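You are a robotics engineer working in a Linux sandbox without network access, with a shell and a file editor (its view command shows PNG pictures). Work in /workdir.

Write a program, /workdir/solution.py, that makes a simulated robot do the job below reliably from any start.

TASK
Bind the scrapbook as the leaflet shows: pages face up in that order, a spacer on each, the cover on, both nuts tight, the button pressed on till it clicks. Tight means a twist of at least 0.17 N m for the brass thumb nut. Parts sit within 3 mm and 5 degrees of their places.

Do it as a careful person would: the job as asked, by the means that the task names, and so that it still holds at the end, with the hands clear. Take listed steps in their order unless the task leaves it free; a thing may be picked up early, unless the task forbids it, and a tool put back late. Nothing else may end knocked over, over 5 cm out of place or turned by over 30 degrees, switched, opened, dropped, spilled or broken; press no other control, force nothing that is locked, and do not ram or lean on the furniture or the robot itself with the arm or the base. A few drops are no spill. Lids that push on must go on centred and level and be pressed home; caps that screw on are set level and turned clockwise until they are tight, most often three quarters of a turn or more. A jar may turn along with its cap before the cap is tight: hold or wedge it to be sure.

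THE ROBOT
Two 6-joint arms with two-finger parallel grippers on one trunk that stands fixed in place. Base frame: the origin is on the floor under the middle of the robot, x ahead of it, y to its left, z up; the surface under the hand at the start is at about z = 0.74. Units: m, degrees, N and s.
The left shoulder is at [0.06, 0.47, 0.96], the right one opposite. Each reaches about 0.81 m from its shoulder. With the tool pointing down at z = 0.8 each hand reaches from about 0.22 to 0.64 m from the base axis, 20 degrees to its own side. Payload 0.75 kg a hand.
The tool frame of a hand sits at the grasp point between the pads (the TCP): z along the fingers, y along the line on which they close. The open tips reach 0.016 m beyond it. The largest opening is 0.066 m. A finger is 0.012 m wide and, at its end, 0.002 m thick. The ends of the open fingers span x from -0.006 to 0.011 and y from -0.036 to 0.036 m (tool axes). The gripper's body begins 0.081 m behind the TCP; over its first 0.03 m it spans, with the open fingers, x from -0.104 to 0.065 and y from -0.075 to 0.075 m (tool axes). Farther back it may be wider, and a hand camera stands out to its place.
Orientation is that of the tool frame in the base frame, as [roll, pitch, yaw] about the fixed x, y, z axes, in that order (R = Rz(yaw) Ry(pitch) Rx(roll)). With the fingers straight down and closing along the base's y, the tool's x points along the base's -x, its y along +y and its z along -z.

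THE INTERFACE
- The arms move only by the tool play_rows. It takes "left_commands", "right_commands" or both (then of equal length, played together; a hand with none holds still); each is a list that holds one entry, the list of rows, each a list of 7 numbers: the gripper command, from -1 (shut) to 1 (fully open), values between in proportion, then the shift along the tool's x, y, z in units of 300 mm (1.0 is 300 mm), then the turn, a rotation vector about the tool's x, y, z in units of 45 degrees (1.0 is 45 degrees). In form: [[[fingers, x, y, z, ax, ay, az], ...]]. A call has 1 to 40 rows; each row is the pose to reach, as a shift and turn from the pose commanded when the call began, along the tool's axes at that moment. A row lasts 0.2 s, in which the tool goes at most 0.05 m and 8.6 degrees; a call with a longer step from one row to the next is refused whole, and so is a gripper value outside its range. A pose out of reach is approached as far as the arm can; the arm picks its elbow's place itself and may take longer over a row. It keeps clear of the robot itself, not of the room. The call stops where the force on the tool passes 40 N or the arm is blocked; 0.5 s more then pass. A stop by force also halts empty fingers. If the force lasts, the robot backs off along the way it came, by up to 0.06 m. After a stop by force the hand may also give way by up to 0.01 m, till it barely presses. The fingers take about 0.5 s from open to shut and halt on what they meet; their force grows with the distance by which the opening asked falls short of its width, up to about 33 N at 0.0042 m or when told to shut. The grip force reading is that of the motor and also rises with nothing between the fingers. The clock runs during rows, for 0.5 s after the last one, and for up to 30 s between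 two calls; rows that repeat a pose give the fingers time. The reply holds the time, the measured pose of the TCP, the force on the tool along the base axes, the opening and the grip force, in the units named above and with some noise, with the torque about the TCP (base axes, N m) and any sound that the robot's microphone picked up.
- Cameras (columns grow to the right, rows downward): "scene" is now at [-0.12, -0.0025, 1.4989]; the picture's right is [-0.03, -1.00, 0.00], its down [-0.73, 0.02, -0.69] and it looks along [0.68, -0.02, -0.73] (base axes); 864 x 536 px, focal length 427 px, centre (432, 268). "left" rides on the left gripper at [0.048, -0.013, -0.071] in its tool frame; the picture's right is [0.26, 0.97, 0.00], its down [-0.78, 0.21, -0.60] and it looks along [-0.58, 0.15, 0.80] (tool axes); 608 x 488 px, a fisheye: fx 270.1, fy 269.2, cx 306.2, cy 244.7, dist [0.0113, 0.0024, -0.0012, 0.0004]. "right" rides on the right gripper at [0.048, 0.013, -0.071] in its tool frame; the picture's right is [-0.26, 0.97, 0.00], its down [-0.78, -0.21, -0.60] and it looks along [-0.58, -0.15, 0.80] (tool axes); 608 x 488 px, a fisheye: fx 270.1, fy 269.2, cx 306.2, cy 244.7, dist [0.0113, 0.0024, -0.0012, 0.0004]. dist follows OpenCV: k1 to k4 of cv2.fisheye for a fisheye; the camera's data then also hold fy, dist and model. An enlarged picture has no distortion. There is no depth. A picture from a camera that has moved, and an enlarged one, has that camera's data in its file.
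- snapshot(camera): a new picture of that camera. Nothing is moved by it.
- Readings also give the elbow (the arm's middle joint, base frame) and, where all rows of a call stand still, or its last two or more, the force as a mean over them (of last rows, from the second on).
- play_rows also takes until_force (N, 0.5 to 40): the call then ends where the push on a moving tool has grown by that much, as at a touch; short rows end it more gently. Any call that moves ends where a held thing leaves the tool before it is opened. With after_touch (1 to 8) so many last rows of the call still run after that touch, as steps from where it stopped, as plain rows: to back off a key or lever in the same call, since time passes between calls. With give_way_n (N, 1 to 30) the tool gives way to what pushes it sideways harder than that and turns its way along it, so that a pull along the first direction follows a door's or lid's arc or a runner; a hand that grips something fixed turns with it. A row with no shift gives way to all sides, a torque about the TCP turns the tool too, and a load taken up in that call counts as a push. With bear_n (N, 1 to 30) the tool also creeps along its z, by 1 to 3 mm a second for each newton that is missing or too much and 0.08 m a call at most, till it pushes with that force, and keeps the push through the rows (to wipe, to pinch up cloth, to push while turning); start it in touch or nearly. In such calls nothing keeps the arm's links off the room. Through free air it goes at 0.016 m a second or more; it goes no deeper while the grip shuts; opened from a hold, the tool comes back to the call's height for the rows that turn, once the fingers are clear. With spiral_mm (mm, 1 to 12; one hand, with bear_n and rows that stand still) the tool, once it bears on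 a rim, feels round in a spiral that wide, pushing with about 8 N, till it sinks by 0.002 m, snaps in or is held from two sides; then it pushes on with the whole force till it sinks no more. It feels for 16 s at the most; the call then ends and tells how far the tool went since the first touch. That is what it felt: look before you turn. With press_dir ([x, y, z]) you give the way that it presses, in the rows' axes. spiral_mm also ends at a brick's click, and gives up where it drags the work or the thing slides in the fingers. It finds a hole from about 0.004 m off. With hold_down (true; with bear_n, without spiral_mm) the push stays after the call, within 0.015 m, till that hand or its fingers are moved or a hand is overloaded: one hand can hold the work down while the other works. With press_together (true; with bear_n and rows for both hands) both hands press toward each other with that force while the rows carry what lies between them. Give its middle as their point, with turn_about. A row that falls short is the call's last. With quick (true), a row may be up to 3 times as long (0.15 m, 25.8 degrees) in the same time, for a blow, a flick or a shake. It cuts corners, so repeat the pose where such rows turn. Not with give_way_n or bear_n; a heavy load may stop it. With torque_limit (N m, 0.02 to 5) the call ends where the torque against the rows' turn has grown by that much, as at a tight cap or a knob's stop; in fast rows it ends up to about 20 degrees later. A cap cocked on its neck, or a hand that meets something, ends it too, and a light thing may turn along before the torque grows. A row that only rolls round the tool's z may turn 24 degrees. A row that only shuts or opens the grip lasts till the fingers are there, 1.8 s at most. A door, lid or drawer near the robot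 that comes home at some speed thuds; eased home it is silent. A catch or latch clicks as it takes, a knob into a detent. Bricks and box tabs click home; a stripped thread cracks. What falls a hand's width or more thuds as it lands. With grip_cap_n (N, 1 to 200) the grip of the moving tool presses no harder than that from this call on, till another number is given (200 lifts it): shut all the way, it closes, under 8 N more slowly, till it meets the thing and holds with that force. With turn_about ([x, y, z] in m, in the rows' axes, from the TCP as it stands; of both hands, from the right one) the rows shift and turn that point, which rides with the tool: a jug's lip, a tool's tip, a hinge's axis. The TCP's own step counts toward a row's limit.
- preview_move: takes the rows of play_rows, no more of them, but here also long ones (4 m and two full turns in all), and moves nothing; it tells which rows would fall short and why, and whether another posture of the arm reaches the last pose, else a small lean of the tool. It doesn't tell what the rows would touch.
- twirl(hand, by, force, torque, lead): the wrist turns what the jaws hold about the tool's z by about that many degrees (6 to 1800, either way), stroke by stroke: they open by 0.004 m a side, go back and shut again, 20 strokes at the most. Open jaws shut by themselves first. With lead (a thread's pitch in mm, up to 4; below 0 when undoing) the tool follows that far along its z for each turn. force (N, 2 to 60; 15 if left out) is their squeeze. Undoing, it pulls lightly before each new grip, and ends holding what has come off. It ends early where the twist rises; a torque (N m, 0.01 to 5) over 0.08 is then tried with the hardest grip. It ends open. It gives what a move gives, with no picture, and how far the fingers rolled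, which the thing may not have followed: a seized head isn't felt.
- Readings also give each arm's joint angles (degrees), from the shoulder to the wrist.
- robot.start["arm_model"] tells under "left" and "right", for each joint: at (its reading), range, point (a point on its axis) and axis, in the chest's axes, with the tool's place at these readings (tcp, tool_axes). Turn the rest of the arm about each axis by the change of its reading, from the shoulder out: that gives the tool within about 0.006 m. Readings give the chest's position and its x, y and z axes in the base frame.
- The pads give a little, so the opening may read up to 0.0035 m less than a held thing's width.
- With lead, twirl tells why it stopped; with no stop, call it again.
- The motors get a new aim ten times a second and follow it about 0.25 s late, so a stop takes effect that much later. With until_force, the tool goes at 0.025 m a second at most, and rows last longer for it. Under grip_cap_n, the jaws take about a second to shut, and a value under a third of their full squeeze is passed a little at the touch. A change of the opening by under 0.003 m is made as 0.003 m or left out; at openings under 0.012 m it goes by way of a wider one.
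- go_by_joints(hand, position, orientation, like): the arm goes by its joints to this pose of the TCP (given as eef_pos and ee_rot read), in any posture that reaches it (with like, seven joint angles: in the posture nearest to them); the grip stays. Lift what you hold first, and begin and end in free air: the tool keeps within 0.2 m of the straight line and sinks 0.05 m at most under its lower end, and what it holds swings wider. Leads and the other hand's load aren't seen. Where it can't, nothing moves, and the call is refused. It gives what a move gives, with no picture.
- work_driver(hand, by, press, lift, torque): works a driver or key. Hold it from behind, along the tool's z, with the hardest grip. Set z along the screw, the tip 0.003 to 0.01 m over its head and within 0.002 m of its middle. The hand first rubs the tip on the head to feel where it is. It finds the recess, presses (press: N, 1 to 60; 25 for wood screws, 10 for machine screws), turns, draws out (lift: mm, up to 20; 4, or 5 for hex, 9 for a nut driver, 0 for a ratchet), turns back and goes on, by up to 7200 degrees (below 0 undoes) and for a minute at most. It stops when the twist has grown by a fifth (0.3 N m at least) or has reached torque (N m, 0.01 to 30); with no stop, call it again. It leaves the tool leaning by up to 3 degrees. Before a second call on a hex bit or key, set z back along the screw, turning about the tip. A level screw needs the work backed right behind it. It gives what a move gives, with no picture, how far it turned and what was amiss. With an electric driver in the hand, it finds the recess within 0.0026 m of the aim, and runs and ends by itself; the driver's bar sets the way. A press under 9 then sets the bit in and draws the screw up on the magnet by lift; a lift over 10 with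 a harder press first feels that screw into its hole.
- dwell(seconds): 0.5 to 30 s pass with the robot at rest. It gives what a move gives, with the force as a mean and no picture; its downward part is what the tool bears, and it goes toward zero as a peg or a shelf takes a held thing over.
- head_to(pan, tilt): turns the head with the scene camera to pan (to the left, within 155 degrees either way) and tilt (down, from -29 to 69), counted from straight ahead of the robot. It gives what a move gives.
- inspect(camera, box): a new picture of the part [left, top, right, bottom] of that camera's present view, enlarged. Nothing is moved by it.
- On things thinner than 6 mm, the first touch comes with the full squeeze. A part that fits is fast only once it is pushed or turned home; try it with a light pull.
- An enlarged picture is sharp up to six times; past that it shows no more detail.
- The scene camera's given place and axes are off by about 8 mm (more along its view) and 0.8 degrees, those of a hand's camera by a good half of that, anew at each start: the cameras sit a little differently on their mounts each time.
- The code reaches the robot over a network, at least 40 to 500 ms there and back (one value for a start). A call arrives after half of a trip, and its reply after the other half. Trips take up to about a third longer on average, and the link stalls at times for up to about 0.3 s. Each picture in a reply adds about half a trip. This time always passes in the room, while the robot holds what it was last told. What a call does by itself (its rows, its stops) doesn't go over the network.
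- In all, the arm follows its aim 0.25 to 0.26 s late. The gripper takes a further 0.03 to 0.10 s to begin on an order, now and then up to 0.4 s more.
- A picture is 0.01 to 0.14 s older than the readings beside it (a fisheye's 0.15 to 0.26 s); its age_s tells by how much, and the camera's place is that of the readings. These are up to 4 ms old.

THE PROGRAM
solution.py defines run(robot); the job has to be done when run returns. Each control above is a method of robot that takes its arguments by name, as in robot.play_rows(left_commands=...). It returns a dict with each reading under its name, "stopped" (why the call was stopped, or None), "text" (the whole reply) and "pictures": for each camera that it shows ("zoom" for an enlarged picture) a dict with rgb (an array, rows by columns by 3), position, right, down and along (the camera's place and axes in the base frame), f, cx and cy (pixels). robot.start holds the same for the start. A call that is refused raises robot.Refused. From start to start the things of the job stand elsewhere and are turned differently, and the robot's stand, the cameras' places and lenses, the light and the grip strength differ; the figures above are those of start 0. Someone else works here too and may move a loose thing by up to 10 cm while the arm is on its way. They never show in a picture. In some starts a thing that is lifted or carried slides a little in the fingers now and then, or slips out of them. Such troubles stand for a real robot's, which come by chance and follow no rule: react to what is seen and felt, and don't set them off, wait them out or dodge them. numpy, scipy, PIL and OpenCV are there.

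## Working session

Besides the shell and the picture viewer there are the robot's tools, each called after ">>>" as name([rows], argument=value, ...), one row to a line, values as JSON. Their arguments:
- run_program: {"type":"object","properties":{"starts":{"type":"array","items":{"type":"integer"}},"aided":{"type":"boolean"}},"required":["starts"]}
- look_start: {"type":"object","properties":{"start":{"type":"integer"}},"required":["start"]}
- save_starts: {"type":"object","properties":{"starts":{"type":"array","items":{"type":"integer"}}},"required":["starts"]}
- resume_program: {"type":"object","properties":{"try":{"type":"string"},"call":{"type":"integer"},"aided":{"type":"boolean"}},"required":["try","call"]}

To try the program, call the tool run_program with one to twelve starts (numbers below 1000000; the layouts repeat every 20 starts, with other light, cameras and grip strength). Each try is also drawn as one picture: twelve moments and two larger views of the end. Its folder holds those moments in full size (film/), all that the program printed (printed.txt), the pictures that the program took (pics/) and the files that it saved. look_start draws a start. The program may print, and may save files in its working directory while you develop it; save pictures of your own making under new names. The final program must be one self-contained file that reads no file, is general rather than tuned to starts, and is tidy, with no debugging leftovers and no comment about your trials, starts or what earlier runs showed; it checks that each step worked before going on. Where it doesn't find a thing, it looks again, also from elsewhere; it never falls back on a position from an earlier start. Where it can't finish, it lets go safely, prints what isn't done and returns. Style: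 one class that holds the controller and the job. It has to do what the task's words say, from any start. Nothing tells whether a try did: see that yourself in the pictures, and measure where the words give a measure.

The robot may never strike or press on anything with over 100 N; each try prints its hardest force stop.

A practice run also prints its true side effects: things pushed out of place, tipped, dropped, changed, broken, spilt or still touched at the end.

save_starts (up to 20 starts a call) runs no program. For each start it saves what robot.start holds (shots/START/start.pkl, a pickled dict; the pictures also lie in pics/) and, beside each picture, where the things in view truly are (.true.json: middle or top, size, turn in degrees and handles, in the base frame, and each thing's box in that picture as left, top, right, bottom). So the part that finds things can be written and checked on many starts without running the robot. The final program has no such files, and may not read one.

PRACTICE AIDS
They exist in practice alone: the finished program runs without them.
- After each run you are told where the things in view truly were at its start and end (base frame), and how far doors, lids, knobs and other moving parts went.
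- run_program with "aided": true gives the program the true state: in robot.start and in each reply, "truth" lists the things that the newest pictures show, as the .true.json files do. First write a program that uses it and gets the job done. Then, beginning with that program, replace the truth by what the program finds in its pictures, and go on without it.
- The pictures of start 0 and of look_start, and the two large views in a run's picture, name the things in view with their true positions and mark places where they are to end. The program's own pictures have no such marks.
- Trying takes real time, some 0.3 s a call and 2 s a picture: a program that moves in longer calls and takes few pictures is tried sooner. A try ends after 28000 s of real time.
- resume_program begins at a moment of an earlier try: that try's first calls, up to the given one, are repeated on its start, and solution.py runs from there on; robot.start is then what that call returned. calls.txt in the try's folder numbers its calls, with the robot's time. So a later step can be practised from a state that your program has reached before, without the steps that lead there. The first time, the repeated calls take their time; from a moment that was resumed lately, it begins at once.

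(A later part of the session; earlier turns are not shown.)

```bash
cd /workdir; cat src/00_geom* src/05_parts* src/25_plan*
```

```text
"""Binds the scrapbook: stacks pages and spacers on the posts, adds the cover, the nuts and the button."""
from types import SimpleNamespace as Record

import cv2
import numpy as np
from scipy.optimize import least_squares
from scipy.spatial.transform import Rotation

HANDS = ('left', 'right')
JOINTS = [0, 1, 3, 4, 5, 6]
MM = 0.001
DEG = np.pi / 180
ROW = np.array([0.3] * 3 + [45 * DEG] * 3)

Unfinished = RuntimeError


# ---------------------------------------------------------------- poses

def pose(position=(0, 0, 0), turn=(0, 0, 0)):
    """4 x 4 pose from a position and a rotation vector or matrix."""
    out = np.eye(4)
    turn = np.asarray(turn, float)
    out[:3, :3] = turn if turn.ndim == 2 else cv2.Rodrigues(turn)[0]
    out[:3, 3] = position
    return out


def step(twist):
    return pose(twist[:3], twist[3:])


def twist_of(frame):
    skew = np.array([frame[2, 1] - frame[1, 2], frame[0, 2] - frame[2, 0], frame[1, 0] - frame[0, 1]]) / 2
    sine, cosine = np.linalg.norm(skew), (np.trace(frame[:3, :3]) - 1) / 2
    if cosine < 0:
        return np.r_[frame[:3, 3], Rotation.from_matrix(frame[:3, :3]).as_rotvec()]
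    return np.r_[frame[:3, 3], skew * (np.arctan2(sine, cosine) / sine if sine > 1e-12 else 1)]


def inverse(frame):
    return pose(-frame[:3, :3].T @ frame[:3, 3], frame[:3, :3].T)


def carry(frame, points):
    return np.asarray(points) @ frame[:3, :3].T + frame[:3, 3]


def shifted(frame, x=0.0, y=0.0, z=0.0):
    """The frame moved along the base axes."""
    return pose((x, y, z)) @ frame


def flat(position, yaw):
    return pose(position, (0, 0, yaw))


def yaw_of(frame):
    return np.arctan2(frame[1, 0] - frame[0, 1], frame[0, 0] + frame[1, 1])


def tilt_of(frame):
    return np.arccos(np.clip(frame[2, 2], -1, 1))


def wrapped(angle, period=2 * np.pi):
    return (angle + period / 2) % period - period / 2


def squared_up(axes):
    u, _, v = np.linalg.svd(np.array(axes, float))
    return u @ v


def hand_down(position, yaw=0.0, lean=0.0):
    """Tool pose with the fingers down, leaning so that they point towards the yaw."""
    return flat(position, yaw) @ pose(turn=(0, np.pi - lean, 0))


def between(start, end, part):
    change = twist_of(inverse(start) @ end)
    return start @ step(change * part)


# ---------------------------------------------------------------- kinematics

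def chain(arm, q):
    """Tool pose and Jacobian of the arm model at the joint angles q."""
    frame, axes, points = np.eye(4), [], []
    for axis, point, angle in zip(arm.axes, arm.points, q - arm.home):
        axes.append(frame[:3, :3] @ axis)
        points.append(carry(frame, point))
        turn = cv2.Rodrigues(axis * angle)[0]
        frame = frame @ pose(point - turn @ point, turn)
    tool = frame @ arm.tool
    axes = np.array(axes)
    return tool, np.vstack([np.cross(axes, tool[:3, 3] - np.array(points)).T, axes.T])


def solve(arm, goal, q):
    """Joint angles near q at which the arm model has the goal pose."""
    q = np.array(q)
    for _ in range(40):
        tool, jacobian = chain(arm, q)
        miss = np.r_[goal[:3, 3] - tool[:3, 3], twist_of(pose(turn=goal[:3, :3] @ tool[:3, :3].T))[3:]]
        if np.abs(miss).max() < 1e-5:
            break
        change = np.linalg.solve(jacobian.T @ jacobian + 1e-5 * np.eye(6), jacobian.T @ miss)
        q += change * min(1, 0.3 / np.abs(change).max())
    return q


def true_tool(arm, q, errors=None):
    """Where the tool truly is at the readings q. The errors: joint offsets, base, camera mount."""
    errors = arm.errors if errors is None else errors
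    return arm.base @ step(errors[6:12]) @ inverse(arm.base) @ chain(arm, q + errors[:6])[0]


def true_camera(arm, q, errors=None):
    errors = arm.errors if errors is None else errors
    return true_tool(arm, q, errors) @ arm.mount @ step(errors[12:18])


def readings_for(arm, goal, q):
    """The readings near q at which the tool truly has the goal pose."""
    nominal = arm.base @ inverse(step(arm.errors[6:12])) @ inverse(arm.base) @ goal
    return solve(arm, nominal, q + arm.errors[:6]) - arm.errors[:6]


def posture_for(arm, goal):
    """The readings, elbow up, at which the tool truly has the goal pose."""
    outward = goal[:2, 3] - arm.base[:2, 3]
    heading = np.arctan2(outward[1], outward[0]) - arm.heading
    q = arm.home + np.r_[heading * arm.axes[0, 2], 0, 0, 0, 0, 0]
    q[5] += yaw_of(inverse(chain(arm, q)[0]) @ goal) * np.sign(arm.axes[5] @ arm.tool[:3, 2])
    return wrapped(readings_for(arm, goal, q))


def camera_pose(picture):
    return pose(picture['position'], squared_up([picture['right'], picture['down'], picture['along']]).T)


def read_pose(reply, hand):
    return pose(reply[hand + '_eef_pos'], Rotation.from_euler('xyz', reply[hand + '_ee_rot'], degrees=True).as_matrix())


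def new_arm(start, hand):
    model, chest = start['arm_model'][hand], pose(start['chest position'], squared_up(start['chest axes']).T)
    axes = np.array(model['axis'])[JOINTS] @ chest[:3, :3].T
    points = carry(chest, np.array(model['point'])[JOINTS])
    tool = chest @ pose(model['tcp'], squared_up(model['tool_axes']).T)
    home = np.radians(model['at'])[JOINTS]
    return Record(hand=hand, side=1 if hand == 'left' else -1, axes=axes / np.linalg.norm(axes, axis=1)[:, None],
                  heading=np.arctan2(*(tool[:3, 3] - points[1])[1::-1]), points=points, tool=tool, home=home, base=pose(points[1]), q=home.copy(), lag=np.zeros(6),
                  limits=np.radians(model['range'])[JOINTS], errors=np.zeros(18), sightings=[], opening=OPEN,
                  covariance=np.diag(ERROR_SPREAD ** 2),
                  mount=inverse(tool) @ camera_pose(start['pictures'][hand]))


# ---------------------------------------------------------------- the robot and the kit

TIP = 0.016
# Slices of a finger: height over the tip, back and front (tool x), thickness.
FINGER = [(0.0, -0.001, 0.009, 0.002), (0.040, -0.006, 0.018, 0.018), (0.050, -0.007, 0.021, 0.042),
          (0.080, -0.012, 0.026, 0.048)]
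# Edges are sought in brightness and two colour differences; weaker ones than FAINT count little.
CONTRAST = np.array([[0.35, 0.9, 0.0], [0.45, -0.9, 0.7], [0.2, 0.0, -0.7]], np.float32)
FAINT = 4.0

# Heights are counted from the project board, whose top is set to BOARD_TOP.
BOARD_TOP = 0.751
BOARD = (0.30, 0.86, 0.011)
TABLE_TOP = BOARD_TOP - BOARD[2]
SHEET = (0.140, 0.100, 0.003)
SPACER = (0.100, 0.020, 0.008)
NUT = (0.024, 0.013)
BUTTON = (0.026, 0.010)
RISER = 0.007
# In a sheet's frame, x runs from the spine to the fore edge and the origin is in the middle of its face.
SPINE = -0.060
HOLE_OFFSET = 0.030
POST_TOP = 0.071
RELIEF = 0.008
LABEL = (0.052, 0.032, 0.010, 0.016)
STUD = (0.010, -0.026, 0.007)

# Tints: hue, its tolerance, range of saturation, range of brightness.
TINTS = {'green': (120, 35, (0.35, 1), (30, 255)), 'red': (358, 9, (0.6, 1), (50, 255)),
         'blue': (225, 25, (0.45, 1), (30, 255)), 'yellow': (47, 8, (0.65, 1), (70, 255)),
         'pink': (341, 17, (0.3, 0.75), (70, 255)), 'cover': (0, 180, (0, 0.6), (0, 70)),
         'board': (36, 14, (0.25, 0.7), (70, 255)), 'spacer': (28, 12, (0.35, 0.95), (20, 255)),
         'nut': (39, 9, (0.66, 1), (70, 255)), 'button': (16, 9, (0.72, 1), (90, 255))}
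WOOD = np.array([183.0, 154.0, 112.0])
CASTS = [(1, 1, 1), (0.96, 1, 1.09), (1.04, 1, 0.92), (1, 0.94, 1), (1, 1.06, 1)]
PAPER = {'green': (75, 142, 61), 'red': (195, 68, 66), 'blue': (56, 83, 155), 'yellow': (213, 185, 66),
         'pink': (208, 133, 152), 'cover': (69, 63, 56)}
PAGES = ('green', 'red', 'blue', 'yellow', 'pink')
SHEETS = (*PAGES, 'cover')
RESTING = dict.fromkeys(SHEETS, BOARD_TOP + RISER + SHEET[2]) | {'spacer': BOARD_TOP + SPACER[2] / 2}
NAMES = {name: name + ' page' for name in PAGES} | {name: name for name in ('cover', 'spacer', 'nut', 'button')}


# ---------------------------------------------------------------- grasps and free room

PAD, NUT_PAD = 0.004, 0.001
# What it costs to lay a part down and take it anew, beside the costs of grasps.
HOP = 5
WRIST = 0.20
EASY_REACH, FULL_REACH, ARM_LENGTH = 0.545, 0.585, 0.606
# Sheets are taken by their raised decoration: its middle, its width and the turn of its flats.
HANDLES = {'green': (0.012, 0, 0.054, 0), 'red': (0.012, 0.008, 0.042, 0), 'blue': (0.012, 0, 0.048, 0),
           'yellow': (0.012, -0.007, 0.034, 0), 'pink': (0.012, 0, 0.039, -22.5), 'cover': (0.010, 0.016, 0.052, 0)}
WIDTHS = {name: handle[2] for name, handle in HANDLES.items()} | {'spacer': SPACER[1], 'nut': NUT[0], 'button': BUTTON[0]}
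# The box round each kind of part: its size and the height of its middle in the part's frame.
BOXES = dict.fromkeys(SHEETS, ((*SHEET[:2], 0.018), -0.001)) | {
    'spacer': (SPACER, 0), 'nut': ((0.021, 0.021, NUT[1]), -NUT[1] / 2), 'button': ((0.023, 0.023, BUTTON[1]), -BUTTON[1] / 2)}
# The robot's own stand, the pegs on the board and the place of the frame that holds the back cover.
STAND = (pose((0.0, 0, 0.73)), (0.354, 1.4, 0.2))
PEGS = ((-0.085, 0.0), (-0.085, 0.06))
RISERS = (0.10, 0.09, 0.008)
# Where both hands reach the board best.
PASSING = (0.35, 0.0)
FRAME = flat((0.06, 0, SHEET[2]), -np.pi / 2)


def box_of(kind, at):
    size, middle = BOXES[kind]
    return at @ pose((0, 0, middle)), size


def corners_of(box):
    frame, size = box
    return carry(frame, np.array([(x, y, z) for z in (-0.5, 0.5) for x, y in oblong(1, 1)]) * size)


def clearance(points, boxes):
    """The least distance from the points to the boxes; below zero where one lies inside."""
    least = 1.0
    for frame, size in boxes:
        beyond = np.abs((points - frame[:3, 3]) @ frame[:3, :3]) - np.array(size) / 2
        least = min(least, (np.linalg.norm(np.maximum(beyond, 0), axis=1) + np.minimum(beyond.max(axis=1), 0)).min())
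    return least


def hand_points(opening):
    """Points on the fingers, the gripper's body and its camera, in the tool frame."""
    heights = np.array([0, 0.004, 0.008, 0.013, 0.02, 0.03, 0.04, 0.05, 0.065, 0.08])
    back, front, thick = (np.interp(heights, np.array(FINGER)[:, 0], column) for column in np.array(FINGER)[:, 1:].T)
    fingers = [np.c_[back + (front - back) * across, side * (opening / 2 + thick * out), TIP - heights]
               for across in (0, 0.5, 1) for out in (0, 0.5, 1) for side in (-1, 1)]
    body = grid(0.169, 0.15, -0.02, 6) - (0, 0, 0.081)
    camera = grid(0.0, 0.06, 0.064, 3) - (0, 0, 0.058)
    return np.vstack([*fingers, body, camera])


def shoulder(arm):
    return arm.base[:3, 3] + arm.errors[6:9]


def stretch(arm, tools):
    """The distance from the shoulder to the wrist, for one tool pose or an array of them."""
    return np.linalg.norm(tools[..., :3, 3] - WRIST * tools[..., :3, 2] - shoulder(arm), axis=-1)


def strain(arm, tools):
    """A cost that grows as the arm nears its full reach or the wrist the end of its roll.

    It is infinite beyond those, and where the hand would be in line with the forearm.
    """
    heading = np.arctan2(tools[..., 1, 3] - arm.base[1, 3], tools[..., 0, 3] - arm.base[0, 3])
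    roll = wrapped(np.arctan2(-tools[..., 0, 1], tools[..., 1, 1]) - heading)
    reach = stretch(arm, tools)
    out = np.minimum(reach / ARM_LENGTH, 1)
    forearm = np.stack([out * np.cos(heading), out * np.sin(heading), -np.sqrt(1 - out ** 2)], axis=-1)
    bent = (forearm * tools[..., :3, 2]).sum(axis=-1) < np.cos(22 * DEG)
    cost = 100 * np.maximum(0, reach - EASY_REACH) + 0.25 * roll ** 2
    return np.where(bent & (reach > 0.22) & (reach < FULL_REACH) & (np.abs(roll) < 140 * DEG), cost, np.inf)


def upright(at):
    """A spacer's frame with the upper face on top."""
    return at if at[2, 2] >= 0 else at @ pose(turn=(np.pi, 0, 0))


def levelled(at):
    """The pose without the slight tilts that are only errors of the fit."""
    roll, pitch, yaw = Rotation.from_matrix(at[:3, :3]).as_euler('xyz')
    angles = roll * (abs(roll) > 5 * DEG), pitch * (abs(pitch) > 2.5 * DEG), yaw
    return pose(at[:3, 3], Rotation.from_euler('xyz', angles).as_matrix())


def grasps(kind, final):
    """Tool poses in the part's frame, each with a cost. The final ones are those that suit setting it in the book."""
    if kind == 'nut' and final:
        return [(hand_down((0, 0, 0.003 - NUT[1] + TIP), yaw * DEG) @ pose((-NUT_PAD, 0, 0)), 0) for yaw in range(0, 360, 15)]
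    if kind in ('nut', 'button'):
        spots = [(0, 0, 0.002 - BOXES[kind][0][2], yaw, 0) for yaw in range(0, 360, 15)]
    elif kind == 'spacer':
        spots = [(x * MM, 0, 0.0015 - SPACER[2] / 2, yaw, abs(x) / 12) for x in range(-24, 25, 8) for yaw in (0, 180)]
    else:
        x, y, _, turn = HANDLES[kind]
        spots = [(x, y, 0.0015, yaw + turn, 0) for yaw in ((90,) if final else (90, 270))]
    leans = (0,) if kind == 'button' and final else (0, 12, 20, 27, 35)
    return [(hand_down((x, y, z + 0.005 * np.sin(lean * DEG)), yaw * DEG, lean * DEG) @ pose((-PAD, 0, -TIP)), cost + lean / 20)
            for x, y, z, yaw, cost in spots for lean in leans]


def best_grasp(arm, kind, at, boxes, seats=()):
    """The cheapest way for the arm to take the part and, if there are seats, to set it in one. None costs infinitely."""
    best = Record(cost=np.inf, arm=arm, seats=seats)
    for opening in (WIDTHS[kind] + 0.014, WIDTHS[kind] + 0.008):
        points = hand_points(min(opening, OPEN))
        for grasp, cost in grasps(kind, len(seats) > 0):
            tool = at @ grasp
            cost += strain(arm, tool) + 60 * (WIDTHS[kind] + 0.014 - opening)
            cost += min((2 * strain(arm, seat @ grasp) for seat in seats), default=0)
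            if cost < best.cost:
                room = clearance(carry(tool, points), boxes)
                cost += 1000 * max(0, 0.004 - room) if room > -0.002 else np.inf
                if cost < best.cost:
                    best = Record(cost=cost, grip=grasp, opening=opening, arm=arm, seats=seats)
    return best


def table_room(view, board):
    """How far the table goes on beyond the board's near edge and beyond its left end."""
    rooms, steps = [], np.arange(0.012, 0.30, 0.002)
    for starts, way in (([(-BOARD[0] / 2, y, 0) for y in np.linspace(-0.42, 0.42, 15)], (-1, 0, 0)),
                        ([(x, BOARD[1] / 2, 0) for x in np.linspace(-0.05, 0.14, 9)], (0, 1, 0))):
        points = carry(board, np.array(starts)[:, None] + steps[:, None] * way - (0, 0, BOARD[2]))
        colours = np.log(sample(view.rgb, project(view, points.reshape(-1, 3)).reshape(len(starts), -1, 2)) + 10)
        profile = np.median(colours, axis=0)
        jumps = np.linalg.norm((profile[2:] - profile[:-2]) @ (CONTRAST * (1, 2, 2)), axis=1) > 0.15
        rooms.append(steps[np.argmax(jumps) + 1] if jumps.any() else steps[-1])
    return rooms
```

```bash
cd /workdir; cat src/30_control*
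```

```text
# ---------------------------------------------------------------- the controller and the job

OPEN = 0.066
TRAVEL = 0.905
PARK = (0.30, 0.47, 1.05)
# Where the hands look at the board from to calibrate: x, y (to the hand's own side), z, yaw and lean.
LOOKOUTS = [(0.38, 0.27, 0.97, 0, 0), (0.42, 0.34, 0.89, 0, 0), (0.46, 0.28, 0.88, 0, 25), (0.43, 0.22, 0.88, 80, 0),
            (0.40, 0.22, 0.88, -10, -10), (0.43, 0.22, 0.88, -100, 0), (0.42, 0.12, 0.89, 0, 0),
            (0.42, 0.06, 0.89, -35, 22), (0.33, 0.05, 0.89, 20, 0)]
# Where the left hand looks at the book from: x and y in the book's frame, and lean.
BOOK_LOOKOUTS = [(0.0, -0.015, 12), (-0.03, 0.0, 12), (-0.06, -0.02, 20), (-0.06, 0.0, 12), (-0.09, -0.01, 0)]
SEARCH = np.array([(0, 0), (0, 0), (0, 1.5), (0, -1.5), (1.5, 0), (-1.5, 0)]) * MM


class Scrapbook:
    def __init__(self, robot):
        self.robot = robot
        self.arms = {hand: new_arm(robot.start, hand) for hand in HANDS}
        self.left, self.right = self.arms['left'], self.arms['right']
        self.note(robot.start)
        for arm in self.arms.values():
            arm.aim = arm.read
        self.scene = self.board = self.book = None
        self.parts, self.risers, self.stack = {}, [], 0.0
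        self.wanted = dict.fromkeys(SHEETS, 1) | {'spacer': len(PAGES), 'nut': 2, 'button': 1}

    def trace(self, *details):
        pass

    # ------------------------------------------------------------ moving

    def note(self, reply):
        self.reply = reply
        for hand, arm in self.arms.items():
            arm.read = read_pose(reply, hand)
            arm.q = solve(arm, arm.read, np.radians(reply[hand + '_joint angles'])[JOINTS])
            arm.gap = reply[hand + '_finger_gap']
            arm.force = np.array(reply.get(hand + '_mean force', reply[hand + '_wrist_force']))

    def play(self, *paths, hold=3, **options):
        """Plays (arm, legs) paths together; a leg is an aim and the longest step to it. False if it was stopped."""
        tracks = []
        for arm, legs in paths:
            track = [arm.aim]
            for aim, pace in legs:
                change = twist_of(inverse(track[-1]) @ aim)
                count = int(np.ceil(max(np.linalg.norm(change[:3]) / pace, np.linalg.norm(change[3:]) / (8 * DEG)) - 1e-6))
                track += [between(track[-1], aim, (k + 1) / count) for k in range(count)]
            tracks.append(track[1:] or track)
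        length = max(map(len, tracks)) + hold
        tracks = [track + track[-1:] * (length - len(track)) for track in tracks]
        for first in range(0, length, 40):
            rows = {arm.hand + '_commands': [[[2 * arm.opening / OPEN - 1, *map(float, twist_of(inverse(arm.aim) @ aim) / ROW)]
                                              for aim in track[first:first + 40]]]
                    for (arm, _), track in zip(paths, tracks)}
            self.note(self.robot.play_rows(**rows, **options))
            for (arm, _), track in zip(paths, tracks):
                arm.aim = track[first:first + 40][-1]
            behind = np.array([twist_of(inverse(arm.read) @ arm.aim) for arm, _ in paths])
            if self.reply['stopped'] or (np.linalg.norm(behind.reshape(-1, 2, 3), axis=2) > (0.08, 15 * DEG)).any():
                self.trace('behind', self.reply['text'][-250:].replace('\n', ' '))
                for arm, _ in paths:
                    arm.aim = arm.read
                return False
        return True

    @staticmethod
    def aim_at(arm, q):
        """The command with which the arm, coming from above, rests at about these readings."""
        return chain(arm, q + arm.lag)[0]

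    def aim_for(self, arm, goal):
        return self.aim_at(arm, posture_for(arm, goal))

    @staticmethod
    def tool(arm):
        return true_tool(arm, arm.q)

    def way_to(self, arm, goal):
        """Legs that rise clear of everything on the board, cross over and come down to the goal."""
        q = posture_for(arm, goal)
        aim = self.aim_at(arm, q)
        start = shifted(arm.aim, z=max(0, TRAVEL - self.tool(arm)[2, 3]))
        end = shifted(aim, z=max(0, TRAVEL - goal[2, 3]))
        legs = [(start, 0.02), (end, 0.04), (aim, 0.03)]
        if abs(q[5] - arm.q[5]) > 90 * DEG:
            legs.insert(1, (pose((start + end)[:3, 3] / 2, chain(arm, (q + arm.q) / 2)[0][:3, :3]), 0.04))
        return legs

    def travel(self, arm, goal, hold=3):
        if not any(self.play((arm, self.way_to(arm, goal)), hold=hold) for _ in range(3)):
            raise Unfinished(f'the {arm.hand} hand is held up on its way')

    def park(self, *arms):
        paths = [(arm, self.way_to(arm, hand_down(np.multiply(PARK, (1, arm.side, 1))))) for arm in arms
                 if np.linalg.norm(arm.read[:3, 3] - np.multiply(PARK, (1, arm.side, 1))) > 0.06]
        if paths:
            self.play(*paths)

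    def miss(self, arm, goal, point):
        """By how much the point (tool frame) and the tool's axes are off the goal, in the base frame."""
        tool = self.tool(arm)
        return carry(goal, point) - carry(tool, point), twist_of(pose(turn=goal[:3, :3] @ tool[:3, :3].T))[3:]

    def settle(self, arm, goal, point=(0, 0, 0), within=0.0008, rounds=7):
        """Brings the tool to a goal in free air. The joints stick, so it comes in the same way anew after each correction."""
        aim = self.aim_for(arm, goal)
        outward = np.r_[goal[:2, 3] - arm.base[:2, 3], 0]
        outward /= np.linalg.norm(outward)
        start = 0.004 * outward + 0.007 * arm.side * np.cross((0, 0, 1), outward) + (0, 0, 0.035)
        for attempt in range(rounds):
            self.play((arm, [(shifted(aim, *start), 0.03), (shifted(aim, z=0.015), 0.012), (aim, 0.006)]), hold=2)
            shift, turn = self.miss(arm, goal, point)
            square = np.linalg.norm(turn) < (0.6 + 0.1 * attempt) * DEG
            if square and np.linalg.norm(shift[:2]) < within and abs(shift[2]) < 0.003:
                break
            pivot = carry(aim, point)
            turn = np.zeros(3) if square else turn
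            aim = pose(pivot + shift * (1 if attempt < 2 else 0.6), turn) @ pose(-pivot) @ aim
        arm.lag = solve(arm, arm.aim, arm.q) - arm.q
        return np.linalg.norm(shift[:2])

    def lower(self, arm, goal, point=(0, 0, 0), stride=0.015, play=0.0):
        """Goes down to a goal right under the tool, steering sideways. Gives the height that it could not go."""
        stalled = 0
        for _ in range(14):
            shift = self.miss(arm, goal, point)[0]
            if shift[2] > -0.0005 or stalled > 0.008:
                break
            down = max(shift[2] * (0.8 if shift[2] < -0.004 else 1), -stride)
            steer = np.clip(0.5 * (shift[:2] - np.clip(shift[:2], -play, play)), -0.0015, 0.0015)
            if not self.play((arm, [(shifted(arm.aim, *steer, down), 0.004)]), hold=1):
                break
            stalled = max(0, stalled - down - (self.miss(arm, goal, point)[0][2] - shift[2]))
        return -self.miss(arm, goal, point)[0][2]

    def set_grip(self, arm, opening, **options):
        arm.opening = min(opening, OPEN)
        self.play((arm, []), hold=3, **options)

    # ------------------------------------------------------------ looking

    def hand_view(self, arm):
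        picture = self.robot.snapshot(camera=arm.hand)['pictures'][arm.hand]
        view = new_view(picture, true_camera(arm, arm.q))
        hide_fingers(view, self.tool(arm), arm.gap)
        return view

    def scene_view(self):
        """The work area, pieced together from enlarged pictures of the head's camera."""
        corners = project(self.scene, np.array([(x, y, BOARD_TOP) for x in (0.21, 0.68) for y in (-0.62, 0.68)]))
        height, width = self.scene.clear.shape
        tile = np.array([width // 3, height // 3])
        low, high = np.maximum(corners.min(axis=0), 0), np.minimum(corners.max(axis=0), (width, height))
        counts = np.ceil((high - low) / tile - 0.1).astype(int).clip(1, 3)
        low = np.clip((low + high - counts * tile) // 2, 0, (width, height) - counts * tile).astype(int)
        tiles = [[self.robot.inspect(camera='scene', box=[*map(int, corner), *map(int, corner + tile)])['pictures']['zoom']
                  for corner in (low + tile * (column, row) for column in range(counts[0]))] for row in range(counts[1])]
        rgb = np.vstack([np.hstack([picture['rgb'] for picture in row]) for row in tiles])
        return new_view(tiles[0][0], self.scene.frame, rgb)

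    def aim_head(self):
        self.note(self.robot.head_to(pan=0, tilt=48))
        picture = self.robot.snapshot(camera='scene')['pictures']['scene']
        self.scene = new_view(picture, camera_pose(picture))

    def survey(self):
        """Finds the board and the parts. The first time, the level board also sets the head's camera right."""
        self.park(self.left, self.right)
        view = self.scene_view()
        board = find_board(view)
        if board is None:
            raise Unfinished('the project board is not to be seen')
        if self.board is None:
            eye = view.frame[:3, 3]
            righting = pose(eye, flat((0, 0, 0), yaw_of(board))[:3, :3] @ board[:3, :3].T) @ pose(-eye)
            righting = shifted(righting, z=BOARD_TOP - (righting @ board)[2, 3])
            view.frame = self.scene.frame = righting @ view.frame
            board = righting @ board
        self.board = flat((*moved_to_height(view, board[:3, 3], BOARD_TOP)[:2], BOARD_TOP), yaw_of(board))
        self.book = self.board @ FRAME if self.book is None else self.book
        hide(view, corners_of((self.book @ pose((0, 0, self.stack / 2)), (*SHEET[:2], self.stack))))
        self.parts = {kind: [] for kind in self.wanted}
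        for cast in CASTS:
            if any(len(self.parts[kind]) < count for kind, count in self.wanted.items()):
                found = find_parts(balanced(view, self.board, cast), self.board)
                self.parts = {kind: max(poses, found[kind], key=len) for kind, poses in self.parts.items()}
        self.parts = {kind: [levelled(upright(at)) for at in poses] for kind, poses in self.parts.items()}
        self.trace('survey', view)
        return view

    def calibrate_arms(self):
        """Learns where each tool and its camera truly are, from pictures of the things that the survey found."""
        marks = [('board', self.board)] + [(kind, flat(at[:3, 3] * (1, 1, 0) + (0, 0, height), yaw_of(at)))
                                           for kind, height in RESTING.items() for at in self.parts[kind]
                                           if tilt_of(at) < 3 * DEG and abs(at[2, 3] - height) < 0.004]
        for arm in self.arms.values():
            for x, y, z, yaw, lean in LOOKOUTS:
                self.travel(arm, hand_down((x, y * arm.side, z), yaw * arm.side * DEG, lean * DEG))
                arm.sightings += sightings_in(self.hand_view(arm), arm, marks)
                if arm.sightings:
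                    arm.residue = calibrate(arm, marks)
            self.park(arm)
```

```bash
cd /workdir; cat src/40_job*
```

```text
    # ------------------------------------------------------------ taking and laying down

    def boxes(self, but=None):
        """What a hand or a part must keep clear of. The board and the table are set a little lower than they are."""
        book = self.book
        boxes = [STAND, (pose((0.5, 0, TABLE_TOP - 0.053)), (1, 2, 0.1)), (self.board @ pose((0, 0, -0.0085)), BOARD),
                 (book, (0.162, 0.122, 0.001)), (book @ pose((0, 0, self.stack / 2)), (*SHEET[:2], self.stack + 0.016)),
                 (book @ pose((SPINE, 0, POST_TOP / 2)), (0.006, 2 * HOLE_OFFSET + 0.006, POST_TOP))]
        boxes += [(self.board @ pose((*peg, 0.004)), (0.005, 0.005, 0.008)) for peg in PEGS]
        return boxes + [box_of(kind, at) for kind, poses in self.parts.items() for at in poses if at is not but]

    def sight(self, view, kind, at):
        """The pose of a part that should lie about there, or None."""
        if kind in ('nut', 'button'):
            found = fit(view, MODELS[kind], at, spread_of(3, 1, 2, 0))
        elif kind == 'spacer':
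            odd = tilt_of(at) > 6 * DEG
            guesses = [at @ pose(turn=(roll * DEG, 0, 0)) for roll in ((0, -12, 12) if odd else (0,))]
            found = best_fit(view, MODELS[kind], guesses, spread_of(4, 5, 8, 3) if odd else spread_of(2.5, 2, 1.5, 2), 80)
        else:
            found = fit(view, MODELS[kind], at, spread_of(2.5, 1.5, 1, 2))
        self.trace('sight', view, kind, at, found)
        return found.at if found.share > 0.62 and found.count > 35 else None

    def take(self, grasp, kind, at):
        """Picks the part up and gives its pose in the hand, or None where it is not there or did not come along."""
        arm, listed = grasp.arm, at
        self.park(self.right if arm is self.left else self.left)
        arm.opening = OPEN
        self.travel(arm, shifted(at @ grasp.grip, z=0.065), hold=0)
        for _ in range(4):
            planned = at @ grasp.grip
            off = self.settle(arm, shifted(planned, z=0.028), within=0.001 if kind == 'nut' else 0.0015)
            self.play((arm, []), hold=0)
            at = self.sight(self.hand_view(arm), kind, at)
            if at is None:
                return None
            at = levelled(at)
            change = twist_of(inverse(planned) @ at @ grasp.grip)
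            if off < 0.003 and np.linalg.norm(change[:2]) < 0.002 and np.linalg.norm(change[3:]) < 2.5 * DEG:
                break
        else:
            return None
        self.set_grip(arm, grasp.opening)
        short = self.lower(arm, at @ grasp.grip)
        self.trace('lowered', arm, at @ grasp.grip)
        if short < 0.003:
            held = inverse(self.tool(arm)) @ at
            self.set_grip(arm, 0)
            if self.holds(arm, kind):
                self.play((arm, [(shifted(arm.aim, z=0.03), 0.01)]), hold=0)
                if self.holds(arm, kind):
                    self.parts[kind] = [other for other in self.parts[kind] if other is not listed]
                    return shifted(held, y=-(held @ grasp.grip)[1, 3])
        self.let_go(arm, grasp.opening)
        return None

    @staticmethod
    def holds(arm, kind):
        return -0.006 < arm.gap - WIDTHS[kind] < 0.004

    def let_go(self, arm, opening):
        self.set_grip(arm, opening)
        self.play((arm, [(shifted(arm.aim, z=0.03), 0.01), (shifted(arm.aim, z=0.06), 0.02)]), hold=0)

    def in_hand(self, view, arm, kind, held):
        """How the held part sits in the hand now, or None where it is not to be seen there."""
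        tool = self.tool(arm)
        for spread in (spread_of(1.5, 1, 1.5, 1.5), spread_of(4, 3, 6, 6)):
            found = fit(view, MODELS[kind], tool @ held, spread * (1, 1, 1, 1, 1, kind not in ('nut', 'button')), 80)
            self.trace('held', view, kind, tool @ held, found)
            if found.share > 0.65 and found.count > 25:
                return inverse(tool) @ found.at
        return None

    def free_place(self, arm, kind, held, but=None):
        """Where the arm can lay the held part so that the left hand gets it best, or None. A sheet may go on free risers."""
        size, middle = BOXES[kind]
        height = SHEET[2] if kind in SHEETS else size[2] / 2 - middle
        level = [flat((x, y, height), yaw * DEG) for x in np.arange(-0.12, 0.121, 0.01)
                 for y in np.arange(-0.40, 0.401, 0.01) for yaw in range(0, 360, 30)]
        raised = [flat(riser[:3, 3], yaw * DEG) for riser in self.risers for yaw in range(0, 360, 30) if kind in SHEETS]
        places = self.board @ np.array(level + raised)
        cost = strain(arm, places @ inverse(held))
        places, cost = places[cost < np.inf], cost[cost < np.inf]
        cost += 3 * stretch(self.left, places) + np.min([strain(self.left, places @ grip) + price + HOP * (not final)
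                                                         for final in (True, False) for grip, price in grasps(kind, final)], axis=0)
        margin = {'spacer': (0.012, 0.03), 'nut': (0.03, 0.03), 'button': (0.03, 0.03)}.get(kind, (0.012, 0.012))
        outline, hand = grid(*np.add(size[:2], margin), count=21), carry(inverse(held), hand_points(WIDTHS[kind] + 0.01))
        boxes = self.boxes(but)
        risers = [(self.board @ riser @ pose((0, 0, -0.007)), RISERS) for riser in self.risers]
        for at in places[np.argsort(cost)[:np.isfinite(cost).sum()]]:
            below = carry(at, outline) * (1, 1, 0) + (0, 0, BOARD_TOP + 0.003)
            on_risers = at[2, 3] > BOARD_TOP + height + 0.003
            if (over(self.board, BOARD, corners_of(box_of(kind, at)), 0.012).all()
                    and clearance(below, boxes[3:] + risers * (not on_risers)) > 0 and clearance(carry(at, hand), boxes) > 0.002):
                return at
        return None

    def lay_down(self, arm, kind, held, at):
        """Lays the held part at that place. False if it was lost on the way."""
        self.travel(arm, shifted(at @ inverse(held), z=0.065))
        held = self.in_hand(self.hand_view(arm), arm, kind, held) if self.holds(arm, kind) else None
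        if held is None:
            return False
        goal = at @ inverse(held)
        self.settle(arm, shifted(goal, z=0.028), held[:3, 3], within=0.002)
        self.lower(arm, shifted(goal, z=0.001), held[:3, 3])
        self.let_go(arm, WIDTHS[kind] + 0.01)
        self.parts[kind].append(at)
        return True

    def choose(self, kind, poses, seats):
        """The best grasp on one of these parts, counting the hops that it leaves to do, and that part's pose."""
        ways = [(self.left, seats, 0)] * bool(seats) + [(self.left, (), HOP), (self.right, (), 2 * HOP)]
        choices = [(best_grasp(arm, kind, at, self.boxes(but=at), targets), at, hops) for at in poses for arm, targets, hops in ways]
        self.trace('choose', kind, np.array([choice[0].cost for choice in choices]))
        return min(choices, key=lambda choice: choice[0].cost + choice[2] - 20 * choice[1][1, 3])[:2]

    def fetch(self, kind, seats):
        """Gets a part into the left hand, fit for one of the seats, and gives its pose there.

        A part that lies too far or awkwardly for that is first laid somewhere better, by either hand.
        Where there is no room to do so, the small part that is most in the way goes first.
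        """
        for _ in range(12):
            if self.parts[kind]:
                moved, (grasp, at) = kind, self.choose(kind, self.parts[kind], seats)
                if grasp.cost < np.inf and not grasp.seats:
                    place = self.free_place(grasp.arm, kind, inverse(grasp.grip), but=at)
                    small = [(other, at) for other in ('nut', 'button', 'spacer') for at in self.parts[other]]
                    if place is None and small:
                        moved, at = min(small, key=lambda pair: np.linalg.norm(pair[1][:2, 3] - PASSING))
                        grasp, at = self.choose(moved, [at], ())
                        place = grasp.cost < np.inf and self.free_place(grasp.arm, moved, inverse(grasp.grip), but=at)
                if grasp.cost < np.inf and (grasp.seats or place is not None):
                    held = self.take(grasp, moved, at)
                    if held is not None and grasp.seats:
                        return held
                    if held is not None and self.lay_down(grasp.arm, moved, held, place):
                        continue
            self.survey()
        raise Unfinished(f'the {NAMES[kind]} could not be picked up')

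    # ------------------------------------------------------------ the board

    def touch_end(self, arm):
        """Brings the shut fingers, their flat backs upright, down beside the board's end. Gives their pose in touch."""
        boxes, gap = self.boxes()[3:], 0.008
        tools = [self.board @ hand_down((x, arm.side * (BOARD[1] / 2 + gap), 0.005 - BOARD[2]), -arm.side * np.pi / 2, 10 * DEG)
                 @ pose((0, 0, -TIP)) for x in sorted(np.arange(-0.1, 0.11, 0.005), key=abs)]
        tool = max(tools, key=lambda tool: min(0.015, clearance(carry(tool, hand_points(0)), boxes)))
        arm.opening = 0
        self.travel(arm, shifted(tool, z=0.07), hold=0)
        self.settle(arm, shifted(tool, z=0.035), within=0.002)
        if self.lower(arm, tool) > 0.003:
            raise Unfinished('the fingers do not get down beside the board')
        return shifted(tool, y=-arm.side * gap)

    def leave_end(self, arm):
        slack = self.aim_at(arm, arm.q)
        away = shifted(slack, y=arm.side * 0.012)
        self.play((arm, [(slack, 0.01), (away, 0.006), (shifted(away, z=0.08), 0.02)]), hold=0)

    def loaded_aim(self, arm, goal, stride):
        """The aim for a stride towards the goal under the present load, which keeps the joints off their aims."""
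        shift, turn = self.miss(arm, goal, (0, 0, TIP))
        tip = carry(self.tool(arm), (0, 0, TIP))
        ahead = pose(tip + np.clip(shift * (0.7, 1, 0.4), -stride, stride), 0.5 * turn) @ pose(-tip) @ self.tool(arm)
        return chain(arm, readings_for(arm, ahead, arm.q) + solve(arm, arm.aim, arm.q) - arm.q)[0]

    def push_board(self, distance):
        """Pushes the board along y with the hand at the end that it moves away from."""
        arm = self.right if distance > 0 else self.left
        goal = shifted(self.touch_end(arm), y=distance)
        for _ in range(int(abs(distance) / 0.02) + 8):
            if self.miss(arm, goal, (0, 0, TIP))[0][1] * np.sign(distance) < 0.004:
                break
            self.play((arm, [(self.loaded_aim(arm, goal, 0.025), 0.005)]), hold=0)
            self.trace('push', arm, goal, (0, 0, TIP))
        self.leave_end(arm)

    def draw_board(self, distance):
        """Moves the board along x, pinched by its ends between the two hands."""
        arms = self.left, self.right
        goals = [shifted(self.touch_end(arm), x=distance) for arm in arms]
        for _ in range(int(abs(distance) / 0.015) + 8):
            misses = [self.miss(arm, goal, (0, 0, TIP))[0] for arm, goal in zip(arms, goals)]
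            if max(miss[0] * np.sign(distance) for miss in misses) < 0.005:
                break
            paths = []
            for arm, miss in zip(arms, misses):
                pinch = -arm.side * 0.03 - (arm.aim[1, 3] - self.aim_at(arm, arm.q)[1, 3])
                pinched = shifted(arm.aim, y=pinch)
                paths.append((arm, [(pinched, 0.005), (shifted(pinched, x=np.clip(miss[0], -0.02, 0.02)), 0.003)]))
            self.play(*paths, hold=0)
            for arm, goal in zip(arms, goals):
                self.trace('draw', arm, goal, (0, 0, TIP))
        self.play(*[(arm, [(self.aim_at(arm, arm.q), 0.006)]) for arm in arms], hold=0)
        for arm in arms:
            self.leave_end(arm)

    def move_board(self, place):
        """Slides the board, with all that lies on it, to that place."""
        for axis, move in ((0, self.draw_board), (1, self.push_board)):
            for _ in range(3):
                distance = place[axis] - self.board[axis, 3]
                if abs(distance) < (0.015, 0.025)[axis]:
                    break
                move(distance)
                self.book = None
                self.survey()

    # ------------------------------------------------------------ the book

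    def locate_book(self):
        """Measures the back cover and its posts closely, with the left hand's camera from several sides."""
        arm, found = self.left, []
        model = np.vstack([posts_model(0.002), prism(oblong(*SHEET[:2]), 0, 0, 0.006, foot=False)])
        for x, y, lean in BOOK_LOOKOUTS:
            self.travel(arm, self.book @ hand_down((x, y, POST_TOP + 0.045), np.pi / 2, lean * DEG))
            view = self.hand_view(arm)
            seen = fit(view, model, self.book, spread_of(2, 1, 0.3, 1), 100)
            self.trace('posts', view, model, self.book, seen)
            self.trace('posts', view, posts_model(0.002), seen.at, fit(view, posts_model(0.002), seen.at, spread_of(0.7, 0.1, 0.1, 0.3)))
            if seen.share > 0.7:
                found.append(twist_of(inverse(self.book @ pose((SPINE, 0, 0))) @ seen.at @ pose((SPINE, 0, 0))))
        if len(found) < 2:
            raise Unfinished('the back cover with its posts is not to be seen')
        self.book = self.book @ pose((SPINE, 0, 0)) @ step(np.median(found, axis=0) * (1, 1, 1, 0, 0, 1)) @ pose((-SPINE, 0, 0))

    def seats(self, kind):
        """The poses in which the next part of that kind may lie on the stack."""
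        if kind == 'spacer':
            return [self.book @ flat((SPINE, 0, self.stack + SPACER[2] / 2), yaw) for yaw in (-np.pi / 2, np.pi / 2)]
        return [self.book @ pose((0, 0, self.stack + SHEET[2]))]

    def hover(self, kind, held, goal, point):
        """Settles the held part at the goal, with the point exact. Gives how it sits in the hand, or None if lost."""
        arm = self.left
        self.travel(arm, shifted(goal @ inverse(held), z=0.035))
        for attempt in range(4):
            before, held = held, self.in_hand(self.hand_view(arm), arm, kind, held) if self.holds(arm, kind) else None
            if held is None or attempt and np.linalg.norm((carry(held, point) - carry(before, point))[:2]) < 0.0007:
                break
            self.settle(arm, goal @ inverse(held), carry(held, point), within=0.0006)
            self.trace('settled', arm, goal @ inverse(held), carry(held, point))
            self.play((arm, []), hold=0)
        return held

    def thread(self, kind, held):
        """Lowers the held sheet or spacer over the posts and leaves it on the stack. False if that did not work."""
        arm = self.left
        seat = min(self.seats(kind), key=lambda seat: strain(arm, seat @ inverse(held)))
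        thickness, holes = (SPACER[2], (0, 0, 0)) if kind == 'spacer' else (SHEET[2], (SPINE, 0, 0))
        tips = POST_TOP - self.stack
        for x, y in SEARCH:
            aimed = shifted(seat, x, y)
            held = self.hover(kind, held, shifted(aimed, z=tips + 0.010), holes)
            if held is None:
                return False
            self.lower(arm, shifted(aimed, z=tips + 0.002) @ inverse(held), carry(held, holes))
            self.trace('at tips', arm, shifted(aimed, z=tips + 0.002) @ inverse(held), carry(held, holes))
            short = self.lower(arm, shifted(aimed, z=tips - 0.009) @ inverse(held), carry(held, holes), stride=0.005, play=0.0005)
            self.trace('threaded', arm, shifted(aimed, z=tips - 0.009) @ inverse(held), carry(held, holes))
            now = self.in_hand(self.hand_view(arm), arm, kind, held)
            if now is not None and short < 0.003 and abs((self.tool(arm) @ (now - held) @ (*holes, 1))[2]) < 0.003:
                break
            self.play((arm, [(shifted(arm.aim, z=0.03), 0.005)]), hold=0)
        else:
            return False
        self.lower(arm, shifted(seat, z=0.001) @ inverse(held), carry(held, holes), play=0.001)
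        self.trace('seated', arm, shifted(seat, z=0.001) @ inverse(held), carry(held, holes))
        self.let_go(arm, WIDTHS[kind] + 0.012)
        arm.opening = OPEN
        self.play((arm, [(self.aim_for(arm, shifted(seat, 0.01, 0, max(tips, 0.02) + 0.025) @ inverse(held)), 0.02)]))
        found = self.sight(self.hand_view(arm), kind, seat)
        self.stack += thickness
        self.wanted[kind] -= 1
        return found is not None
```

```bash
cd /workdir; cat dev/e10.py; cat dev/e9.py; cat dev/e8.py; cat runs/025_start43/out.txt | cut -c1-330 | tail -50
```

```text
def rep(j,tag):
    t=j.reply['text'];log(tag,[l for l in t.split('\n') if not l.startswith(('right_','left_el','chest','head','left_j','left_e'))]);show(j,j.left)
def run(robot):
    j=resumed(robot);arm=j.left
    post=j.book@pose((SPINE,-HOLE_OFFSET,j.stack+NUT[1]))
    seats=[post@flat((0,0,0),a*DEG) for a in range(0,360,15)]
    held=j.fetch('nut',seats);log('held',held[:3,3]*1e3);save(j,'nutheld')
    seat=min(seats,key=lambda s:strain(arm,s@inverse(held)));tips=POST_TOP-j.stack;pt=(0,0,-NUT[1])
    held=j.hover('nut',held,shifted(seat,z=tips+.01),pt);log('held',held[:3,3]*1e3)
    j.held=held;j.seat=seat;save(j,'nuthover')
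    for z in (.002,-.001,-.003,-.005):
        g=shifted(seat,z=tips+z)@inverse(held);s=j.lower(arm,g,carry(held,pt),stride=.005);j.trace('low',arm,g,carry(held,pt))
        j.in_hand(j.hand_view(arm),arm,'nut',held)
        if s>.001: break
    save(j,'nuton')
    for k in range(3):
        j.note(j.robot.twirl(hand='left',by=360,force=15,lead=1.0));rep(j,'twirl')
        v=j.hand_view(arm);j.sight(v,'nut',shifted(seat,z=tips-.004))
def run(robot):
    j=resumed(robot)
    for i,k in list(enumerate([k for p in PAGES for k in (p,'spacer')]+['cover']))[6:]:
        held=j.fetch(k,j.seats(k));ok=j.thread(k,held);log('thread',k,ok)
        if not ok: break
        save(j,'p%d'%i)
    j.survey();save(j,'stack')
def run(robot):
    j=Dev(Wrap(robot))
    j.park(j.left,j.right);j.aim_head();v=j.survey();room=table_room(v,j.board);log('room',room)
    j.risers=[inverse(j.board)@j.parts[n][0] for n in SHEETS];j.home=j.board[:2,3].copy()
    j.calibrate_arms()
    for a in j.arms.values(): log(a.hand,a.residue,len(a.sightings),a.errors[:6]/DEG,a.errors[6:9]*1e3,a.errors[12:15]*1e3)
    save(j,'cal')
    j.move_board((max(j.board[0,3]-room[0]-.02,.425),min(j.board[1,3]+room[1]+.01,.24)))
    save(j,'moved')
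    for k in ('green','spacer','red','spacer'):
        held=j.fetch(k);log('thread',k,j.thread(k,held))
    j.survey();save(j,'four')
656   choose nut [0.1 0.1 1.8 0.  0.  1. ]
660   sight nut sh 0.82 n 53 at [403.2  80.8 761.6] d [ 0.9  0.2 -2.3] [ 1.4  4.4 -0. ]
663   sight nut sh 0.83 n 53 at [403.5  80.5 760.7] d [ 0.3 -0.2 -0.8] [-1.7  0.   0.1]
672   lowered l miss [ 0.2  1.9 -1.3] [-0.1  0.1 -0.3]  F [-4.  3. 16.] gap 38.2 D 539
held [ 1.2 -0.   7.3]
checkpoint nutheld 674 t 1068.9
676   held nut sh 0.76 n 29 at [458.6 200.  873.7] d [0.1 1.  0.4] [-1.  -2.9  0. ]
683   settled l miss [ 0.7  0.3 -0. ] [ 0.2 -0.5  0. ]  F [ 2. -1.  2.] gap 22.6 D 514
685   held nut sh 0.91 n 31 at [459.4 198.4 847.8] d [-0.2 -0.1  0.2] [-0.3 -0.1  0. ]
held [1.7 0.7 6.7]
checkpoint nuthover 685 t 1089.7
688   low l miss [0.5 0.6 1.5] [ 0.5 -0.4  0. ]  F [1. 0. 3.] gap 22.6 D 512
689   held nut sh 0.91 n 31 at [459.7 198.3 838.4] d [-0.  0.  0.] [-0.   0.1 -0. ]
691   low l miss [0.1 0.8 0.7] [ 0.6 -0.3  0. ]  F [ 1. -1.  2.] gap 22.6 D 512
692   held nut sh 0.91 n 31 at [460.1 198.1 836.1] d [-0. -0.  0.] [-0.   0.1 -0. ]
694   low l miss [ 0.6  0.3 -0.2] [ 0.5 -0.4  0. ]  F [-3.  2.  5.] gap 22.6 D 512
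695   held nut sh 0.91 n 31 at [459.6 198.5 835. ] d [ 0.  0. -0.] [-0.1  0.   0. ]
697   low l miss [-0.9  0.7  2.1] [ 0.6 -0.2 -0.1]  F [-2.  1.  3.] gap 22.6 D 512
698   held nut sh 0.91 n 31 at [461.2 198.2 830.7] d [ 0.   0.  -0.1] [-0.1 -0.   0. ]
checkpoint nuton 698 t 1099.1
  STOP 699 twirl the arm has no room for the strokes
twirl ['t: 1126.4', 'left_wrist_force: [2.6, -1.7, -0.3]', 'left_moment: [-0.07, 0.27, 0.04]', 'left_finger_gap: 0.0226', 'left_grip_force: 12.8', 'fingers rolled: 185.0', 'strokes: 5', 'stopped: the arm has no room for the strokes']
 l tool [458.1 198.7 836.5] aim-read [ 6.4  2.7 -7.8] tilt [-3.8  1.8] F [ 2.6 -1.7 -0.3] gap 22.6
700   sight nut sh 0.76 n 29 at [461. 197. 832.] d [ 0.8 -1.7 -1.8] [-1.  -2.8  0. ]
  STOP 701 twirl the grip shut on nothing
twirl ['t: 1195.3', 'left_wrist_force: [-1.1, -0.1, 1.8]', 'left_mean force: [-0.66, 0.13, 1.37]', 'left_moment: [-0.03, -0.12, 0.01]', 'left_finger_gap: 0.0', 'left_grip_force: 10.9', 'fingers rolled: 138.0', 'strokes: 5', 'stopped: the grip shut on nothing']
 l tool [461.7 192.8 847.9] aim-read [  2.9   8.6 -19.2] tilt [-3.3  1.9] F [-0.7  0.1  1.4] gap 0.0
702   sight nut sh 0.44 n 8 at [460.3 198.6 833.7] d [ 0.1 -0.2 -0.1] [0.2 1.6 0. ]
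  STOP 703 twirl the jaws are shut, and hold nothing
twirl ['t: 1197.5', 'left_wrist_force: [-0.1, 0.3, 1.8]', 'left_mean force: [-0.85, 0.09, 1.81]', 'left_moment: [-0.05, -0.15, 0.01]', 'left_finger_gap: 0.0', 'left_grip_force: 10.9', 'fingers rolled: 0.0', 'strokes: 0', 'stopped: the jaws are shut, and hold nothing']
 l tool [461.7 192.8 847.9] aim-read [  2.9   8.6 -19.2] tilt [-3.3  1.9] F [-0.8  0.1  1.8] gap 0.0
704   sight nut sh 0.50 n 9 at [460.2 198.6 833.7] d [ 0.1 -0.2 -0.2] [ 0.1  1.6 -0. ]
```

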